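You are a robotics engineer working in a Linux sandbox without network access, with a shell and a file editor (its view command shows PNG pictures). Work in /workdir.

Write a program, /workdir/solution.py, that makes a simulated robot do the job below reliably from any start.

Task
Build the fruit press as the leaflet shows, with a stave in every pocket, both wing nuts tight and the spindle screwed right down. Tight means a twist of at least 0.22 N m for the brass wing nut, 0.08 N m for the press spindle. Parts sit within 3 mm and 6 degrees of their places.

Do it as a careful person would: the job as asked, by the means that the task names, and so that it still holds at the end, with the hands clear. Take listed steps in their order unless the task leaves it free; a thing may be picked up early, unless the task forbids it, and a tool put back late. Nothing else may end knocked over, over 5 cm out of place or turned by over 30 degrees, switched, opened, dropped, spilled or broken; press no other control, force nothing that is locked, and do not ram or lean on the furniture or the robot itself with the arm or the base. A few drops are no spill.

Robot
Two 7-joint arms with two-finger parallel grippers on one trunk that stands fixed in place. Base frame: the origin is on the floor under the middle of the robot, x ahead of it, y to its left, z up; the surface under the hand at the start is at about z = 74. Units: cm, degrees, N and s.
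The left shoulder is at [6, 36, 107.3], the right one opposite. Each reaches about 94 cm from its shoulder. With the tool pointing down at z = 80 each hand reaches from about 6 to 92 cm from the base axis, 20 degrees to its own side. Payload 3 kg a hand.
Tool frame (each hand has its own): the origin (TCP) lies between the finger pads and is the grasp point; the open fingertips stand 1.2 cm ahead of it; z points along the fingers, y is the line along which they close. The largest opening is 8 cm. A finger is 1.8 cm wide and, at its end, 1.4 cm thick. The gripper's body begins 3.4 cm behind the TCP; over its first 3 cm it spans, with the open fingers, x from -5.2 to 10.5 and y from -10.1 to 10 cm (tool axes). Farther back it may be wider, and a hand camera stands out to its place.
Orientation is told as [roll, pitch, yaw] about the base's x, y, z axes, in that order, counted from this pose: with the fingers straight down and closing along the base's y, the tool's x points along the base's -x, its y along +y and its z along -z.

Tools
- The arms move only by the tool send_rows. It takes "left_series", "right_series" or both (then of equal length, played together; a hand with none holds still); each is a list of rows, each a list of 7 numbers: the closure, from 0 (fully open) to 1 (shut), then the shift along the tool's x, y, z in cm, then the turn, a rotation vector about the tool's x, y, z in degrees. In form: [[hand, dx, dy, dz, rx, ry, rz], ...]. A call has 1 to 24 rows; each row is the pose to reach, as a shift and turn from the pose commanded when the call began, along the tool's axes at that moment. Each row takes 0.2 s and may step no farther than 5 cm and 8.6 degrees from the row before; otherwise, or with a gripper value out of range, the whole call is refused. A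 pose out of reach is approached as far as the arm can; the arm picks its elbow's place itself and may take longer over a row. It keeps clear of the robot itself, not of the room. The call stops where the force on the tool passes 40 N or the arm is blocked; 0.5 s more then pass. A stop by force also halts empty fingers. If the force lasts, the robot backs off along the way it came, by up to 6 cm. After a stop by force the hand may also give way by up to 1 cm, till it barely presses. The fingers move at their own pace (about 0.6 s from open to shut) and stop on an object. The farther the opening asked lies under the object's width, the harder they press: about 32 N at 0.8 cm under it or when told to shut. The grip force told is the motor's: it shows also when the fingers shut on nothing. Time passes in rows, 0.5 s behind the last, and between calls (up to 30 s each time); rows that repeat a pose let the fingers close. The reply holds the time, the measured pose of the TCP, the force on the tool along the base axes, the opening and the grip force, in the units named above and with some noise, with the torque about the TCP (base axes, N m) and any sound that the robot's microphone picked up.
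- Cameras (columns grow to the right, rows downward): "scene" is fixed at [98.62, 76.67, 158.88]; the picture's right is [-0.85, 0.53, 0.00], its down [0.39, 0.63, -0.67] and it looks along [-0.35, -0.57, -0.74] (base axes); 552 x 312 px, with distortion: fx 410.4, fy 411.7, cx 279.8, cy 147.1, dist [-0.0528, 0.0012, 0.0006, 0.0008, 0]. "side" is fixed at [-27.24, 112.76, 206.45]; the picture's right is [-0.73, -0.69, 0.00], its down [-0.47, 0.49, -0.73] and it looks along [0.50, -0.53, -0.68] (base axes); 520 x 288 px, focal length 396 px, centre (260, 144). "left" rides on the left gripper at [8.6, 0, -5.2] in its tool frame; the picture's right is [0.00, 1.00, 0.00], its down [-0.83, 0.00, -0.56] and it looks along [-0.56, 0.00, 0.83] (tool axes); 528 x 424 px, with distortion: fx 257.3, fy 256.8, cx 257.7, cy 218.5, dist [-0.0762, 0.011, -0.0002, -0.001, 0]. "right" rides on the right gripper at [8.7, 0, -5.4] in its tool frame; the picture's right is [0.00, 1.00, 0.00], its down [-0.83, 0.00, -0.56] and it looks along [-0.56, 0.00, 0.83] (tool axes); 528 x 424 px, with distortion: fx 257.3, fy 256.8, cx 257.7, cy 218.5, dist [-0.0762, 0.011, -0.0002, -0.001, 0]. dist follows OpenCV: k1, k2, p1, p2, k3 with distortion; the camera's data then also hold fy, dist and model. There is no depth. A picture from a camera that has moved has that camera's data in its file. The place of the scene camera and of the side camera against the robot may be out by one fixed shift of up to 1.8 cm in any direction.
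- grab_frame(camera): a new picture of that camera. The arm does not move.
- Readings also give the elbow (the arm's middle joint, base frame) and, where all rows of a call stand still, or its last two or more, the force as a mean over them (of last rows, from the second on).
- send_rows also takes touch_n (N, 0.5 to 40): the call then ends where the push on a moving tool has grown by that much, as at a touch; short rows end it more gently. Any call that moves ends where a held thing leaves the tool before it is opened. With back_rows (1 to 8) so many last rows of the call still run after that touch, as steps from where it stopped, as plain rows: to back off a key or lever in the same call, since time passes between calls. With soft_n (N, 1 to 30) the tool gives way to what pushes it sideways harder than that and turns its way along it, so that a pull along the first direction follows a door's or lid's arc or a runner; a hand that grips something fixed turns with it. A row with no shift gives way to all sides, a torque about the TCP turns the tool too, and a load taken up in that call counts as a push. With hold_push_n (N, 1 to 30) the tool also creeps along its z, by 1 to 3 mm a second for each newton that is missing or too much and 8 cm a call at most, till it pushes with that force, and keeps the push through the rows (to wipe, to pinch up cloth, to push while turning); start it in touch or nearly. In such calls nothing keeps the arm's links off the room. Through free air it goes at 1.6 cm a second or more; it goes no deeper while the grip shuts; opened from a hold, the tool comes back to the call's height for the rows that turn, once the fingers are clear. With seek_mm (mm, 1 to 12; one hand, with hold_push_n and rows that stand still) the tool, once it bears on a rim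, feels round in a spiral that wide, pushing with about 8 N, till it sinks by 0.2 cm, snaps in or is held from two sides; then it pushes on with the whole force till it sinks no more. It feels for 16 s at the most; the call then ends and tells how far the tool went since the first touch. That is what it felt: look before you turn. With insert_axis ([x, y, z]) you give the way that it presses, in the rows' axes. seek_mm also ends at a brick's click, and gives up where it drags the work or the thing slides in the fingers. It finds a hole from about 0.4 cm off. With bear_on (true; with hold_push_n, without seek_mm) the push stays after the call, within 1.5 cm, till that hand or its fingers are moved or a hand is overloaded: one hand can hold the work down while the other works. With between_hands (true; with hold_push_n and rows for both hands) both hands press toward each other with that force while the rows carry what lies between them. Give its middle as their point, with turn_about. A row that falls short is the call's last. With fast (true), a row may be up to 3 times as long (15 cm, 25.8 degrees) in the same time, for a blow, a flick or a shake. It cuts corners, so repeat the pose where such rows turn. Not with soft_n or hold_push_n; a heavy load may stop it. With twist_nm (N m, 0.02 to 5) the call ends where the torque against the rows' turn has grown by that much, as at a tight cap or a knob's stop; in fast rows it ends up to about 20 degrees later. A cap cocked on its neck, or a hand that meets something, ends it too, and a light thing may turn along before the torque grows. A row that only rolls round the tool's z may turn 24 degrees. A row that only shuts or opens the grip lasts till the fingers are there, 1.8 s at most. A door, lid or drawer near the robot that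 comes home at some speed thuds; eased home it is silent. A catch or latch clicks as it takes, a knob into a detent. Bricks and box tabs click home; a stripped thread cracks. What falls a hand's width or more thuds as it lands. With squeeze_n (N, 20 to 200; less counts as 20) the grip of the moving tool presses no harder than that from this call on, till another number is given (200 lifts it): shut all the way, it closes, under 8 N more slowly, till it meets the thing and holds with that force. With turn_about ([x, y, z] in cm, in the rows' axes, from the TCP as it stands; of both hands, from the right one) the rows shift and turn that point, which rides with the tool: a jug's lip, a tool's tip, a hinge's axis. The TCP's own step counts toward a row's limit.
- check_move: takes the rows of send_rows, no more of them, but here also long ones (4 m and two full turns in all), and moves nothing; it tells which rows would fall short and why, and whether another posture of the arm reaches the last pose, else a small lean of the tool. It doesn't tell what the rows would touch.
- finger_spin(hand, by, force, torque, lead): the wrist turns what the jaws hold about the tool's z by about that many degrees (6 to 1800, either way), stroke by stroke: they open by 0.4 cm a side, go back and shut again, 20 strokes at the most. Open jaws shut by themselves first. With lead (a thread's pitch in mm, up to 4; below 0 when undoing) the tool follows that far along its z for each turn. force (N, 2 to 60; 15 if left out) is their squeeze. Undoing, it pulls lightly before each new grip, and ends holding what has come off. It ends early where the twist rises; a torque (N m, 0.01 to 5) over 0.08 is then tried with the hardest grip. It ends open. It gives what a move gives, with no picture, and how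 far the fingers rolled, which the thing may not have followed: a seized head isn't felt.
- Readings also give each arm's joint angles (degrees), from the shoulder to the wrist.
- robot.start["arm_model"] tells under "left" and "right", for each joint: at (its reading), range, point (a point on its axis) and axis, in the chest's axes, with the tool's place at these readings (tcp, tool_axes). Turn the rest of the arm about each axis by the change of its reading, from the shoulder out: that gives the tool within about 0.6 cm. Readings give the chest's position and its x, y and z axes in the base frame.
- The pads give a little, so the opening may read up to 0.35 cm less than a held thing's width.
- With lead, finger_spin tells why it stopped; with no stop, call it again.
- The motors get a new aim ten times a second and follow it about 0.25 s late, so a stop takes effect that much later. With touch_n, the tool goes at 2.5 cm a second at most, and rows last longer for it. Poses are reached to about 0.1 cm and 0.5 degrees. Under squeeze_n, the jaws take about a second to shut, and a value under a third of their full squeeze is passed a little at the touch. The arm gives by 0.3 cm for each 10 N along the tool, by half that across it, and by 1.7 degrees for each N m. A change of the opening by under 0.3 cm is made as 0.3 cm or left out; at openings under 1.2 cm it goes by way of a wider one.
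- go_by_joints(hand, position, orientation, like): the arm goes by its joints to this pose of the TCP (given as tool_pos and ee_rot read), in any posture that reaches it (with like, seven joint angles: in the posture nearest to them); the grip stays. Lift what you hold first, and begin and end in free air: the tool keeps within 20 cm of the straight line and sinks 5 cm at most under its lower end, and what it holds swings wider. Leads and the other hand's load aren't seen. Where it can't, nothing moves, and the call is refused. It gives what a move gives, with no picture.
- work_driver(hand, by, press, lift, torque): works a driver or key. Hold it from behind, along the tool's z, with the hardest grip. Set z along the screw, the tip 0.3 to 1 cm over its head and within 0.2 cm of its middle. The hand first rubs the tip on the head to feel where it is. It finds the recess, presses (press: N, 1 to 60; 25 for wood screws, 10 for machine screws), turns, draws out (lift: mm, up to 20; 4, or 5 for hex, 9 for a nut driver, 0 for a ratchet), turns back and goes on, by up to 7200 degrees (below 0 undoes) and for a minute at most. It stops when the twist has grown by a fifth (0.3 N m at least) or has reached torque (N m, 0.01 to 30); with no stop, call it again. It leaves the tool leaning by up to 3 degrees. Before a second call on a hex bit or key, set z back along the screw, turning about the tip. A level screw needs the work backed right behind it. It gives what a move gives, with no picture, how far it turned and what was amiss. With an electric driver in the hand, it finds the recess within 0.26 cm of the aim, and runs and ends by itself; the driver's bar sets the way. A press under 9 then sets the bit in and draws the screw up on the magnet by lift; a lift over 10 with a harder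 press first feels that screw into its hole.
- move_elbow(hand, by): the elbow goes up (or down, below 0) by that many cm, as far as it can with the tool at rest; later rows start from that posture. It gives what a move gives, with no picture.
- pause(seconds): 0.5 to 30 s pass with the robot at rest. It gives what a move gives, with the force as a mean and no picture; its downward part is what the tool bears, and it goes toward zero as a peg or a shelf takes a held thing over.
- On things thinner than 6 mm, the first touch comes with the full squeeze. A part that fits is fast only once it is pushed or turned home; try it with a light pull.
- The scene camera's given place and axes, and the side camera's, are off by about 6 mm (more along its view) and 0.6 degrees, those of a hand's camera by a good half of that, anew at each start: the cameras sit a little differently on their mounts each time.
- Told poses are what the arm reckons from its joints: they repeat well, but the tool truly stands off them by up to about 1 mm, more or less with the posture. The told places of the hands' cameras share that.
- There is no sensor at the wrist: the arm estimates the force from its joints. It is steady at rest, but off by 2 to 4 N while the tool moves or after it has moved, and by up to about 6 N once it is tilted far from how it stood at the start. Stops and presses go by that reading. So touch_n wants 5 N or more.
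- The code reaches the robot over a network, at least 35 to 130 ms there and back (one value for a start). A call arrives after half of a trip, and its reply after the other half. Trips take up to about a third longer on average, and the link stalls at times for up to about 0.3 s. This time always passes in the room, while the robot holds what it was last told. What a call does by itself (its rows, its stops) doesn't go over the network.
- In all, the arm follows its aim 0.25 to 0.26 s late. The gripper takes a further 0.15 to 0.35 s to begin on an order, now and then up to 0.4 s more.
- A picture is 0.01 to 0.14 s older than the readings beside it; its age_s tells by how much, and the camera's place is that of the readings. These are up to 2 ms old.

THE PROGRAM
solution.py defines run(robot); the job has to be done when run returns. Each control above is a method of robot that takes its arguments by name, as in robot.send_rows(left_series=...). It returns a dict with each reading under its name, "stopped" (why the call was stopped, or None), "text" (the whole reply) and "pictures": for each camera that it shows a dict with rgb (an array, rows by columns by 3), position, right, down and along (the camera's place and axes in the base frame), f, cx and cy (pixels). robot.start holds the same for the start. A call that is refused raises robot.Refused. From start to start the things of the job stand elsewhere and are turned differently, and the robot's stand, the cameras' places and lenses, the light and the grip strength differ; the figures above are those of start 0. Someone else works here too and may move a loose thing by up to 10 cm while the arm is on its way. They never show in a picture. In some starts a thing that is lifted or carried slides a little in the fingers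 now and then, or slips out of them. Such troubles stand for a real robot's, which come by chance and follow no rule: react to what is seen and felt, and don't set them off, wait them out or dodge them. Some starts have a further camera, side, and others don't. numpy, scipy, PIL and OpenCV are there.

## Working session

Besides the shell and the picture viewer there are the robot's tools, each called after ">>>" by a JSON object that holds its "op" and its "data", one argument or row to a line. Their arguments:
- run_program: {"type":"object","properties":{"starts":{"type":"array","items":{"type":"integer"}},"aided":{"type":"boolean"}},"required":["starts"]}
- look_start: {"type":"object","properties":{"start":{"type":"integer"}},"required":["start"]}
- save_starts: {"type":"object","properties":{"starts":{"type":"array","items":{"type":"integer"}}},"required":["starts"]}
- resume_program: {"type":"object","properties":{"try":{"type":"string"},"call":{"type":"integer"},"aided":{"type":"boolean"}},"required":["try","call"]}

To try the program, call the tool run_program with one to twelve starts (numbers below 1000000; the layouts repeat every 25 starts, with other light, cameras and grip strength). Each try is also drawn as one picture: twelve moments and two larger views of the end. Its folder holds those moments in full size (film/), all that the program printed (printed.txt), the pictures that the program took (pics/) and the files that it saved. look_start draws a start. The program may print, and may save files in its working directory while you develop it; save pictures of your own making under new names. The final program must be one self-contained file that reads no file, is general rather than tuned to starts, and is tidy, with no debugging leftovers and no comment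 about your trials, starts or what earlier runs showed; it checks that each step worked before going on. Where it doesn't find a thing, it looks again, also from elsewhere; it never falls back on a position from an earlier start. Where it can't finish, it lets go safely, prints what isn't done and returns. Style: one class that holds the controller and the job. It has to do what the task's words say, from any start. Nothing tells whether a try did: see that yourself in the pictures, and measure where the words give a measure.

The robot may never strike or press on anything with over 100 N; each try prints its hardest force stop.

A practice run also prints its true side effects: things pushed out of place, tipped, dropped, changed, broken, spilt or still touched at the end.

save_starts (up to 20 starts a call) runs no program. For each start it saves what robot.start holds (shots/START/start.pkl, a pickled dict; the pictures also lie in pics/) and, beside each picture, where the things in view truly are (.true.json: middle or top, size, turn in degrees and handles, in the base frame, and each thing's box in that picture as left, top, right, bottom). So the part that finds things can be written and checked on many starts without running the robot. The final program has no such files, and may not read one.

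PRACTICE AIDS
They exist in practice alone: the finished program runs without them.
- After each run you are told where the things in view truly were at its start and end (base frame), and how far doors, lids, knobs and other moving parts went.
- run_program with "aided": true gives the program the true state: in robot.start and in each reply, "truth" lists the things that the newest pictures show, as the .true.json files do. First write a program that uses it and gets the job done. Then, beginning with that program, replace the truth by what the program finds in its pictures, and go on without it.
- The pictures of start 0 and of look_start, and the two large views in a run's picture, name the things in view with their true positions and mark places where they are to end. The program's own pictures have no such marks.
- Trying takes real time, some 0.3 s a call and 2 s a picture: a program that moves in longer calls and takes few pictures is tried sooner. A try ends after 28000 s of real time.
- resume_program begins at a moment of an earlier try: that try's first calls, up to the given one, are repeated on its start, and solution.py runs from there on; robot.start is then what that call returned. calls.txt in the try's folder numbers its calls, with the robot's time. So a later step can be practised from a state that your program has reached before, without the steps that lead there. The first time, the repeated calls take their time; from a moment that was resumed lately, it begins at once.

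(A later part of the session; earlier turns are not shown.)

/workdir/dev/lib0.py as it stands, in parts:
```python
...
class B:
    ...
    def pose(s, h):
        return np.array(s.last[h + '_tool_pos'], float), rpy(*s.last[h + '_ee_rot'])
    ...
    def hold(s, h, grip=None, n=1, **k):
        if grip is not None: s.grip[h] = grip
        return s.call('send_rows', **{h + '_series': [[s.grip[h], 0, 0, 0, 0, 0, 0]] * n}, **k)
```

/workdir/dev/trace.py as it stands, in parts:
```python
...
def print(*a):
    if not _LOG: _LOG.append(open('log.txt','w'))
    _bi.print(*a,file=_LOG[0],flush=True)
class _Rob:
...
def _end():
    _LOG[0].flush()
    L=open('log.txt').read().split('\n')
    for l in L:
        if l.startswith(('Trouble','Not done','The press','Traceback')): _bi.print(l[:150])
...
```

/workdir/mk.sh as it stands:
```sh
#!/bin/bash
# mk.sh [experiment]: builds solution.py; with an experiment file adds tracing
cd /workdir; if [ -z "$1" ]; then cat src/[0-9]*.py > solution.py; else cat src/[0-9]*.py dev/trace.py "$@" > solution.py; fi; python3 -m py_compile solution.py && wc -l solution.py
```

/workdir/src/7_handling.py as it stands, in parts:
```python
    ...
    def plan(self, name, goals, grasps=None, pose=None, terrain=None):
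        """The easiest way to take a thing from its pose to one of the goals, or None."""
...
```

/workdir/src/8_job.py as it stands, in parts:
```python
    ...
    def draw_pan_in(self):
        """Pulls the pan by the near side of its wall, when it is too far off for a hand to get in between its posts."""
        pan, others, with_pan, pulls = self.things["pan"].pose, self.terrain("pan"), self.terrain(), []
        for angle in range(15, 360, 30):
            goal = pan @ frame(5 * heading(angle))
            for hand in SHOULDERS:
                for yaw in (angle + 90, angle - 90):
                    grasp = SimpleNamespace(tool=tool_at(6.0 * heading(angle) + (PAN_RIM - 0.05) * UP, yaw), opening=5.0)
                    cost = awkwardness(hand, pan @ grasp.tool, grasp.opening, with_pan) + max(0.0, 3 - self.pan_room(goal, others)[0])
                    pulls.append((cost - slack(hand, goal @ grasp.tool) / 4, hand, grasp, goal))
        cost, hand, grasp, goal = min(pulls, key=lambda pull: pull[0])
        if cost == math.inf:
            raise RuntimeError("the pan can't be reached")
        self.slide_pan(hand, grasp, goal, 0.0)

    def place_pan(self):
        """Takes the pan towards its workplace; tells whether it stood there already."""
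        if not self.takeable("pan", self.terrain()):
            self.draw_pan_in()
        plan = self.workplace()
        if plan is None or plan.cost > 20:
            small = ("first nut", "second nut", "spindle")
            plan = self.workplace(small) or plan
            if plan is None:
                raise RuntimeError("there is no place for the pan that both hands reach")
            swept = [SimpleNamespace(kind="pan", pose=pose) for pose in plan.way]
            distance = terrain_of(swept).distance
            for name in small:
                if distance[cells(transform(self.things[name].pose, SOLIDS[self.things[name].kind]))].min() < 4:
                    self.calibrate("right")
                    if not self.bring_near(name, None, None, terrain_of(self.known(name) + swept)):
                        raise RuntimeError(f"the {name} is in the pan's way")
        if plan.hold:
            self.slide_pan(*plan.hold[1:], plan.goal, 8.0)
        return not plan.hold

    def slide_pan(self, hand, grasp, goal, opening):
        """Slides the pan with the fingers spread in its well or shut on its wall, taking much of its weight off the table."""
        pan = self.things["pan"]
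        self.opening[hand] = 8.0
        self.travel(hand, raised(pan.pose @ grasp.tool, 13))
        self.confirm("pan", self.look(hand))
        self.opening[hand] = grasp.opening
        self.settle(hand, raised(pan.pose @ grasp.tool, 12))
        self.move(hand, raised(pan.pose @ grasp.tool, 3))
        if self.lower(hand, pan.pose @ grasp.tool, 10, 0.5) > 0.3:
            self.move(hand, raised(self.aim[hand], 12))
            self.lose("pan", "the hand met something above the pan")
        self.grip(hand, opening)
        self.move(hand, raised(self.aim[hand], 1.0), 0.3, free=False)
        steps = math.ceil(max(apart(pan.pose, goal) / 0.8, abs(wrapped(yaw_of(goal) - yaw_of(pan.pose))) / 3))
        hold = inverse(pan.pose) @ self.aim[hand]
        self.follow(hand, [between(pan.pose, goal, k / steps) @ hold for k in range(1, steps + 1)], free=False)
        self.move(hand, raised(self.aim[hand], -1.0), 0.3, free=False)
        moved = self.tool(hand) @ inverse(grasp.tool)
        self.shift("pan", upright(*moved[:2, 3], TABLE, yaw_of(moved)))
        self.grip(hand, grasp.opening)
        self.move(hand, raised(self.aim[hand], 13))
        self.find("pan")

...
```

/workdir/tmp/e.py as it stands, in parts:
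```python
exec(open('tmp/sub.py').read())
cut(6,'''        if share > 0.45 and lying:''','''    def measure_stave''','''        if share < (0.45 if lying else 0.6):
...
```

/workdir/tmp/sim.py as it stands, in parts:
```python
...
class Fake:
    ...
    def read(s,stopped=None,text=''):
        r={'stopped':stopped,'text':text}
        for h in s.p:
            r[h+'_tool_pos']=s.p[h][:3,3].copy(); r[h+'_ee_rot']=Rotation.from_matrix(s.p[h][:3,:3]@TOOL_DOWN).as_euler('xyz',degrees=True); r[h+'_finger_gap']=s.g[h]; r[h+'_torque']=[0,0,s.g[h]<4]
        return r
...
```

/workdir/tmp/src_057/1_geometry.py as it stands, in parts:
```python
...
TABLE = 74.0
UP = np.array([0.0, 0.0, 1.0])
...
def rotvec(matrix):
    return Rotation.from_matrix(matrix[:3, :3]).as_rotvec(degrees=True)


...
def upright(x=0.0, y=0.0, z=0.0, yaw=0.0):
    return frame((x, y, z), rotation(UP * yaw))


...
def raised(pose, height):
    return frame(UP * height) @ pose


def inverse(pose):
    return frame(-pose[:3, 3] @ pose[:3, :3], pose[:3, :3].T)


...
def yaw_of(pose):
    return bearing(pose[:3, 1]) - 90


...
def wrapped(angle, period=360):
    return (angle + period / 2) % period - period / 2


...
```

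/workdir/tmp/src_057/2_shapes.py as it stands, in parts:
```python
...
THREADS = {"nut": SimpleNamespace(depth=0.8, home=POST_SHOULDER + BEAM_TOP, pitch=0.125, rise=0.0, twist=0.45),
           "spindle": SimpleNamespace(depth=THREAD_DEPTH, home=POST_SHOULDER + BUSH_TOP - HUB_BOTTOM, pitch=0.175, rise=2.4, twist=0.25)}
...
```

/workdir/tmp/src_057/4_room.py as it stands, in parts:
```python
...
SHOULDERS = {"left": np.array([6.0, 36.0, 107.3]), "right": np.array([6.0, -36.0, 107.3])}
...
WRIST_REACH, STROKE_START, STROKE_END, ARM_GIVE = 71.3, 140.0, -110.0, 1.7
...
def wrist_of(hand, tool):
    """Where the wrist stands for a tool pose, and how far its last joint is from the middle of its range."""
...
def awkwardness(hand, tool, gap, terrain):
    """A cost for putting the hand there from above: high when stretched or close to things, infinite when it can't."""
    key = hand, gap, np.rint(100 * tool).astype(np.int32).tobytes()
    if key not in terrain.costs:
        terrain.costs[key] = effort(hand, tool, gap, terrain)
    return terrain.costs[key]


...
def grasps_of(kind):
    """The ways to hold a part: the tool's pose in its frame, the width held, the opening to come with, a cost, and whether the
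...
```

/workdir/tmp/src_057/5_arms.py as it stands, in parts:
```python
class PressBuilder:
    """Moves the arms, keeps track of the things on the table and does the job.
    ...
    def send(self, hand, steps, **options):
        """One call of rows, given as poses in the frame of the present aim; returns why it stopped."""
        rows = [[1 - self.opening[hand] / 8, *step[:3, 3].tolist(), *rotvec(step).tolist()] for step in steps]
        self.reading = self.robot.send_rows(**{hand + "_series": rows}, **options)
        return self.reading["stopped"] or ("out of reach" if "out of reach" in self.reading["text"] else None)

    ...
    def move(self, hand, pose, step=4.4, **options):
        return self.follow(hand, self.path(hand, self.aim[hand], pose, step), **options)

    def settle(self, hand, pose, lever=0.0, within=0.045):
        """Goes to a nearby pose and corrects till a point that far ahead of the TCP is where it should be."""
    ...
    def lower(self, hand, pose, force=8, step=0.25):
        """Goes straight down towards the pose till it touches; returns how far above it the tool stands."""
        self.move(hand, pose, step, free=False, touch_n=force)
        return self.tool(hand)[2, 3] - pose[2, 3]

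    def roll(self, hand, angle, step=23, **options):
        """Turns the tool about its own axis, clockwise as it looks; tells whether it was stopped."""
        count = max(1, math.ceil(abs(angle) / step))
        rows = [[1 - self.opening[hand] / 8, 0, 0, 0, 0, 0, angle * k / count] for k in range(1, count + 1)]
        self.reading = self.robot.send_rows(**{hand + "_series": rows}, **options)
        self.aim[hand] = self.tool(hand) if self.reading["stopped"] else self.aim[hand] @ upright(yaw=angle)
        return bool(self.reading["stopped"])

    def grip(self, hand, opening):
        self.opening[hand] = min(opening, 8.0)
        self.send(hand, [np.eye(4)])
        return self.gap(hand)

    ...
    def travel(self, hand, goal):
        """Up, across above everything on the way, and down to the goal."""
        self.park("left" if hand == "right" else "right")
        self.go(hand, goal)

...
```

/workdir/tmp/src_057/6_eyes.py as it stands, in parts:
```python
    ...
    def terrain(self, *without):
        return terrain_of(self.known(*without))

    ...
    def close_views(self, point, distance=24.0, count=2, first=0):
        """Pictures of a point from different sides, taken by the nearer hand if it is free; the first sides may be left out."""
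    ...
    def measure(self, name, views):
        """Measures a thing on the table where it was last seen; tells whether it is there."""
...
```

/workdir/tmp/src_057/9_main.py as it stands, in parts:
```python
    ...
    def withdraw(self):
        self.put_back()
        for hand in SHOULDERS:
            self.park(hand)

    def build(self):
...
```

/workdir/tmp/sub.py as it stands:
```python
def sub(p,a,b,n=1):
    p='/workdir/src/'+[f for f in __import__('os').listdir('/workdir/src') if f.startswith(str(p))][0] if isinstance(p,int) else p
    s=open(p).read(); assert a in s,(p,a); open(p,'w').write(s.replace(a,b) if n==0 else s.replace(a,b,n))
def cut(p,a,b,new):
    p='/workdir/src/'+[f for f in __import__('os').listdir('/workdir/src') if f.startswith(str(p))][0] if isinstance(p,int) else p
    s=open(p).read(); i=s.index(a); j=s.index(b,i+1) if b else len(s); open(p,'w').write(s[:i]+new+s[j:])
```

```bash
cd /workdir; for f in $(grep -l "grip 3.0[0-9]" runs/*/log.txt); do r=$(grep -v "fit share" $f | sed -n '/===== prepare_pan/,/===== lay_out/p' | grep -B1 -A3 "grip 3.0" | cut -c1-130); [ -n "$r" ] && echo "## $f" && echo "$r"; done 2>/dev/null | head -70; grep DRAG runs/05[37]_*/log.txt runs/058_*/log.txt runs/04[4589]_*/log.txt | cut -c1-190
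```

```text
## runs/042_start35/log.txt
    lower left -0.07 err [0.04 0.06] [0.   0.   0.19] c76 t130.0 l [76.69  4.5  78.48 59.3   0.  ] F[0.6, 1.0, 0.8] M[-0.29, -0.19
    grip 3.07
    pan True [76.93  3.67 74.   75.9   0.  ]
    pan True [76.73  3.76 74.   75.85  0.  ]
    lower left -0.06 err [0.05 0.05] [-0.03 -0.14  0.05] c97 t162.7 l [ 76.78   3.81  78.59 -59.1    0.14] F[0.6, 1.9, 0.0] M[-0.4
## runs/044_start39/log.txt
    lower left -0.02 err [ 0.01 -0.03] [-0.23  0.22  0.08] c37 t62.5 l [79.26  7.25 78.53 64.3   0.32] F[0.9, -1.8, 0.6] M[0.13, 0
    grip 3.07
    pan True [79.97  6.72 74.   79.59  0.  ]
    pan True [80.12  6.87 74.   79.67  0.  ]
    lower left -0.05 err [-0.01  0.02] [0.03 0.09 0.08] c73 t124.4 r [64.71 -5.44 75.58 71.2   0.1 ] F[-1.0, -0.6, -1.9] M[0.15, -
## runs/045_start60/log.txt
    lower left -0.02 err [0.04 0.05] [-0.14 -0.03 -0.26] c40 t63.1 l [76.33  3.88 78.53 58.5   0.14] F[-0.6, -2.3, 2.3] M[0.33, -0
    grip 3.06
    pan True [76.68  3.59 74.   75.01  0.  ]
    pan True [76.73  3.97 74.   75.08  0.  ]
    lower left 0.00 err [0.   0.04] [-0.19  0.12  0.02] c61 t95.6 l [ 76.73   4.01  78.65 -59.9    0.22] F[-1.3, -2.7, 1.8] M[0.36
## runs/048_start64/log.txt
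    lower left 0.04 err [0.06 0.01] [ 0.1   0.01 -0.12] c37 t63.0 l [ 78.52   4.34  78.59 -85.4    0.1 ] F[-1.6, 0.8, -0.4] M[-0.1
    grip 3.08
    pan True [79.64  4.58 74.   82.41  0.  ]
    pan True [79.59  4.6  74.   82.49  0.  ]
    lower left 0.05 err [-0.01  0.01] [-0.06  0.08 -0.21] c61 t96.9 l [ 79.58   4.61  78.7  -52.72  10.  ] F[-0.4, 0.2, -0.6] M[-0
## runs/053_start89/log.txt
    lower left 0.06 err [0.04 0.03] [-0.22 -0.    0.02] c38 t64.8 l [79.21  7.02 78.61 64.7   0.22] F[-0.2, 0.3, 0.6] M[-0.12, 0.1
    grip 3.06
    pan True [79.53  6.54 74.   79.43  0.  ]
    pan True [79.93  6.69 74.   79.28  0.  ]
    lower left 0.03 err [-0.03  0.03] [-0.06 -0.19  0.15] c74 t126.2 r [64.66 -5.38 75.66 71.5   0.2 ] F[1.5, -0.4, 1.6] M[0.07, 0
## runs/054_start89/log.txt
      pan step 1 c41 t67.2 l [79.09  7.28 78.41 65.    0.32] F[-4.96, 5.08, 1.46] M[-0.3, 0.19, 0.19] gap 3.06
    grip 3.06
      pan step 2 c42 t68.2 l [79.09  7.28 78.41 65.1   0.41] F[-5.0, 6.3, -6.2] M[-0.46, -0.09, 0.17] gap 3.06
      pan step 7 c43 t70.1 l [74.5   9.05 78.94 64.9   0.1 ] F[15.5, -6.3, -9.2] M[-0.25, 0.29, 0.0] gap 3.06
      pan step 2 c44 t71.0 l [74.5   9.06 78.94 64.9   0.1 ] F[8.3, -3.5, 3.1] M[-0.22, 0.34, 0.08] gap 3.06
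## runs/057_start85/log.txt
    lower left 0.03 err [0.04 0.03] [-0.1   0.2   0.24] c64 t118.5 l [ 75.86   1.17  78.58 -90.2    0.22] F[-0.4, 0.7, 2.7] M[-0.1
    grip 3.08
    pan True [77.44  2.59 74.   74.59  0.  ]
    pan True [77.59  2.2  74.   74.66  0.  ]
    lower left 0.08 err [-0.01 -0.02] [ 0.05 -0.09  0.06] c88 t157.2 l [ 77.58   2.18  78.73 -60.28  10.  ] F[-0.7, 1.1, 2.2] M[0.
## runs/058_start110/log.txt
    lower left 0.26 err [ 0.06 -0.03] [ 0.31 -0.07 -0.04] c40 t83.0 l [76.49  4.   78.81 59.4   0.32] F[-1.1, 1.6, 7.1] M[-0.19, 0
    grip 3.02
      !! 43 send_rows ['stopped in row 7 (left hand): the held thing left the tool; the commanded pose is now the measured one']
    pan True [76.71  3.62 74.   76.96  0.  ]
    pan True [76.73  3.97 74.   76.94  0.  ]
## runs/058_start114/log.txt
    lower left 0.08 err [ 0.13 -0.02] [0.   0.   0.08] c40 t82.9 l [79.37  7.27 78.63 64.7   0.  ] F[-1.7, 0.1, 3.1] M[-0.07, -0.1
    grip 3.06
      !! 43 send_rows ['stopped in row 4 (left hand): the held thing left the tool; the commanded pose is now the measured one']
    pan True [83.59  5.06 74.   79.43  0.  ]
Trouble: there is no place for the pan that both hands reach.
--
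    lower left -0.10 err [-0.06 -0.01] [-0.14  0.18 -0.23] c64 t131.5 l [78.34  7.64 78.45 64.2   0.22] F[-2.3, -1.4, 3.0] M[0.09,
    grip 3.06
      !! 67 send_rows ['stopped in row 4 (left hand): the held thing left the tool; the commanded pose is now the measured one']
    pan True [83.03  5.32 74.   79.43  0.  ]
Trouble: there is no place for the pan that both hands reach.
--
    lower left 0.02 err [-0.06  0.02] [0.09 0.18 0.09] c88 t181.4 l [77.8   7.96 78.57 64.5   0.2 ] F[-2.6, -0.6, 1.7] M[-0.12, -0
    grip 3.06
      !! 91 send_rows ['stopped in row 4 (left hand): the held thing left the tool; the commanded pose is now the measured one']
      !! 93 send_rows ['stopped in row 1 (left hand): the force on the tool passed its limit at 42 N (the readings are from after 
    pan True [83.24  5.21 74.   79.5   0.  ]
--
    lower left -0.01 err [-0.01 -0.03] [0.1  0.01 0.07] c112 t230.9 l [ 77.15   4.9   78.54 -85.4    0.1 ] F[-3.1, -0.3, 3.3] M[0.
    grip 3.06
    pan True [78.07  4.99 74.   79.84  0.  ]
runs/053_start83/log.txt:  DRAG beam at [  91.41  -39.8    74.   -223.93    0.  ] right [  91.41  -39.8    77.9  -195.     35.  ] [-9.66 -2.59  0.  ]
runs/053_start85/log.txt:  DRAG second nut at [ 58.28 -25.88  74.    52.5    0.  ] right [ 58.28 -25.88  77.25  60.     0.  ] [ 2.   -3.46  0.  ]
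runs/053_start85/log.txt:  DRAG second nut at [67.35 13.1  74.    7.17  0.  ] NONE
runs/053_start85/log.txt:  DRAG second nut at [ 97.03 -22.29  74.92 -34.8   83.  ] NONE
runs/057_start83/log.txt:  DRAG beam at [  91.42  -39.72   74.   -223.95    0.  ] right [ 85.66 -34.17  76.79  15.    15.  ] [-7.  0.  0.]
runs/057_start85/log.txt:  DRAG second nut at [ 58.25 -25.85  74.    52.47   0.  ] right [  58.25  -25.85   77.25 -240.      0.  ] [ 2.   -3.46  0.  ]
runs/057_start96/log.txt:  DRAG beam at [  85.    -59.21   74.   -269.17    0.  ] right [ 85.   -59.21  77.79 -15.    15.  ] [-8.66  5.    0.  ]
runs/058_start108/log.txt:  DRAG beam at [  91.38  -39.8    74.   -223.91    0.  ] right [ 85.61 -34.25  76.79  15.    15.  ] [-7.  0.  0.]
runs/044_start43/log.txt:  DRAG spindle at [  99.41  -20.7    75.19 -176.77   90.  ] NONE
runs/044_start43/log.txt:  DRAG spindle at [  99.41  -20.7    75.19 -176.77   90.  ] NONE
runs/044_start43/log.txt:  DRAG spindle at [  99.41  -20.7    75.19 -176.77   90.  ] NONE
runs/044_start43/log.txt:  DRAG spindle at [  99.41  -20.7    75.19 -176.77   90.  ] NONE
runs/044_start43/log.txt:  DRAG spindle at [  99.41  -20.7    75.19 -176.77   90.  ] NONE
runs/044_start43/log.txt:  DRAG spindle at [  99.41  -20.7    75.19 -176.77   90.  ] NONE
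runs/044_start43/log.txt:  DRAG spindle at [  99.41  -20.7    75.19 -176.77   90.  ] NONE
runs/044_start43/log.txt:  DRAG spindle at [  99.41  -20.7    75.19 -176.77   90.  ] NONE
runs/044_start43/log.txt:  DRAG spindle at [  99.41  -20.7    75.19 -176.77   90.  ] NONE
runs/045_start50/log.txt:  DRAG spindle at [  88.28   23.09   75.19 -173.39   90.  ] NONE
runs/045_start50/log.txt:  DRAG spindle at [  88.28   23.09   75.19 -173.39   90.  ] NONE
runs/045_start50/log.txt:  DRAG spindle at [  88.28   23.09   75.19 -173.39   90.  ] NONE
runs/045_start50/log.txt:  DRAG spindle at [  88.28   23.09   75.19 -173.39   90.  ] NONE
runs/045_start50/log.txt:  DRAG spindle at [  88.28   23.09   75.19 -173.39   90.  ] NONE
runs/045_start58/log.txt:  DRAG beam at [  91.45  -39.78   74.   -223.97    0.  ] right [  91.45  -39.78   77.9  -195.     35.  ] [-7.  0.  0.]
runs/045_start61/log.txt:  DRAG spindle at [73.81 -0.58 75.19  0.7  90.  ] NONE
runs/045_start61/log.txt:  DRAG spindle at [73.81 -0.58 75.19  0.7  90.  ] NONE
runs/045_start61/log.txt:  DRAG spindle at [73.81 -0.58 75.19  0.7  90.  ] NONE
runs/045_start61/log.txt:  DRAG spindle at [73.81 -0.58 75.19  0.7  90.  ] NONE
runs/045_start61/log.txt:  DRAG spindle at [73.81 -0.58 75.19  0.7  90.  ] NONE
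runs/045_start61/log.txt:  DRAG spindle at [73.81 -0.58 75.19  0.7  90.  ] NONE
runs/045_start61/log.txt:  DRAG spindle at [73.81 -0.58 75.19  0.7  90.  ] NONE
runs/045_start61/log.txt:  DRAG spindle at [73.81 -0.58 75.19  0.7  90.  ] NONE
runs/045_start61/log.txt:  DRAG spindle at [73.81 -0.58 75.19  0.7  90.  ] NONE
runs/048_start71/log.txt:  DRAG spindle at [ 97.27 -11.89  75.19  -2.95  90.  ] NONE
runs/048_start71/log.txt:  DRAG spindle at [ 97.27 -11.89  75.19  -2.95  90.  ] NONE
runs/048_start71/log.txt:  DRAG spindle at [ 97.27 -11.89  75.19  -2.95  90.  ] NONE
runs/048_start71/log.txt:  DRAG spindle at [ 97.27 -11.89  75.19  -2.95  90.  ] NONE
runs/048_start71/log.txt:  DRAG spindle at [ 97.27 -11.89  75.19  -2.95  90.  ] NONE
runs/048_start71/log.txt:  DRAG spindle at [ 97.27 -11.89  75.19  -2.95  90.  ] NONE
runs/048_start71/log.txt:  DRAG spindle at [ 97.27 -11.89  75.19  -2.95  90.  ] NONE
runs/048_start71/log.txt:  DRAG spindle at [ 97.27 -11.89  75.19  -2.95  90.  ] NONE
runs/048_start71/log.txt:  DRAG spindle at [ 97.27 -11.89  75.19  -2.95  90.  ] NONE
```

```bash
cd /workdir; python3 - <<'EOF'
exec(open('tmp/sub.py').read())
sub(8,'self.slide_pan(hand, grasp, goal, 0.0)','self.slide_pan(hand, grasp, goal, 0.0, 0.6)')
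sub(8,'self.slide_pan(*plan.hold[1:], plan.goal, 8.0)','self.slide_pan(*plan.hold[1:], plan.goal, 8.0, 1.0)')
sub(8,'def slide_pan(self, hand, grasp, goal, opening):','def slide_pan(self, hand, grasp, goal, opening, lift):')
sub(8,'raised(self.aim[hand], 1.0), 0.3, free=False)\n        steps','raised(self.aim[hand], lift), 0.3, free=False)\n        steps')
sub(8,'raised(self.aim[hand], -1.0), 0.3, free=False)','raised(self.aim[hand], -lift), 0.3, free=False)')
EOF
cat > dev/x17.py <<'EOF'
def run(robot):
    try:
        b=PressBuilder(_Rob(robot)); b.build()
        print('=== RECHECK')
        for name in ("first nut","second nut","spindle"):
            th=b.things[name]
            if th.carrier!='pan': continue
            try:
                y0=yaw_of(th.pose)
                if th.kind=='nut': th.pose=th.pose@upright(yaw=32)
                views=b.close_views(th.pose[:3,3]+UP*(1 if th.kind=='nut' else 6),18,2); ok=b.measure(name,views)
                lag=wrapped(yaw_of(th.pose)-y0,180)
                back=31 if th.kind=='nut' else 0
                T=b.terrain(name); opts=[]
                for h in SHOULDERS:
                    for g in grasps_of(th.kind)[:2]:
                        t=th.pose@upright(yaw=back)@g.tool
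                        opts.append((awkwardness(h,t,4.5,T)+5*(h=='left')+99*(abs(wrist_of(h,t)[1])>115),h,t))
                c,hand,tool=min(opts,key=lambda o:o[0])
                b.opening[hand]=4.5; b.travel(hand,raised(tool,3)); b.lower(hand,tool,10,0.5); R=[]
                for amp in (2,4,6,8,10,13):
                    b.settle(hand,tool,within=0.08); gap=b.grip(hand,0); b.roll(hand,-amp,2); b.send(hand,[np.eye(4)]*2)
                    tq,w=b.reading[hand+'_torque'][2],b.tool(hand); b.grip(hand,4.5)
                    d=tq-b.reading[hand+'_torque'][2]; sp=rotvec(inverse(w)@b.tool(hand))[2]/ARM_GIVE
                    print('   BACK',name,amp,gap,round(d,2),round(sp,2)); R.append(f'{-d:.2f}')
                    if -d>(0.26 if th.kind=='nut' else 0.12): break
                b.move(hand,raised(b.aim[hand],5)); _bi.print('RECHECK',name,ok,f'lag {lag:.0f} z-home {th.pose[2,3]-TABLE-THREADS[th.kind].home:.2f} back',' '.join(R))
            except Exception as e: _bi.print('RECHECK',name,'failed',repr(e)); b.load=None
        b.withdraw()
    except Exception: print(_tb.format_exc())
    _end()
EOF
./mk.sh dev/x17.py; grep -n "def wrapped" -A3 src/1_geometry.py
```

```text
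2004 solution.py
90:def wrapped(angle, period=360):
91-    return (angle + period / 2) % period - period / 2
92-
93-
```

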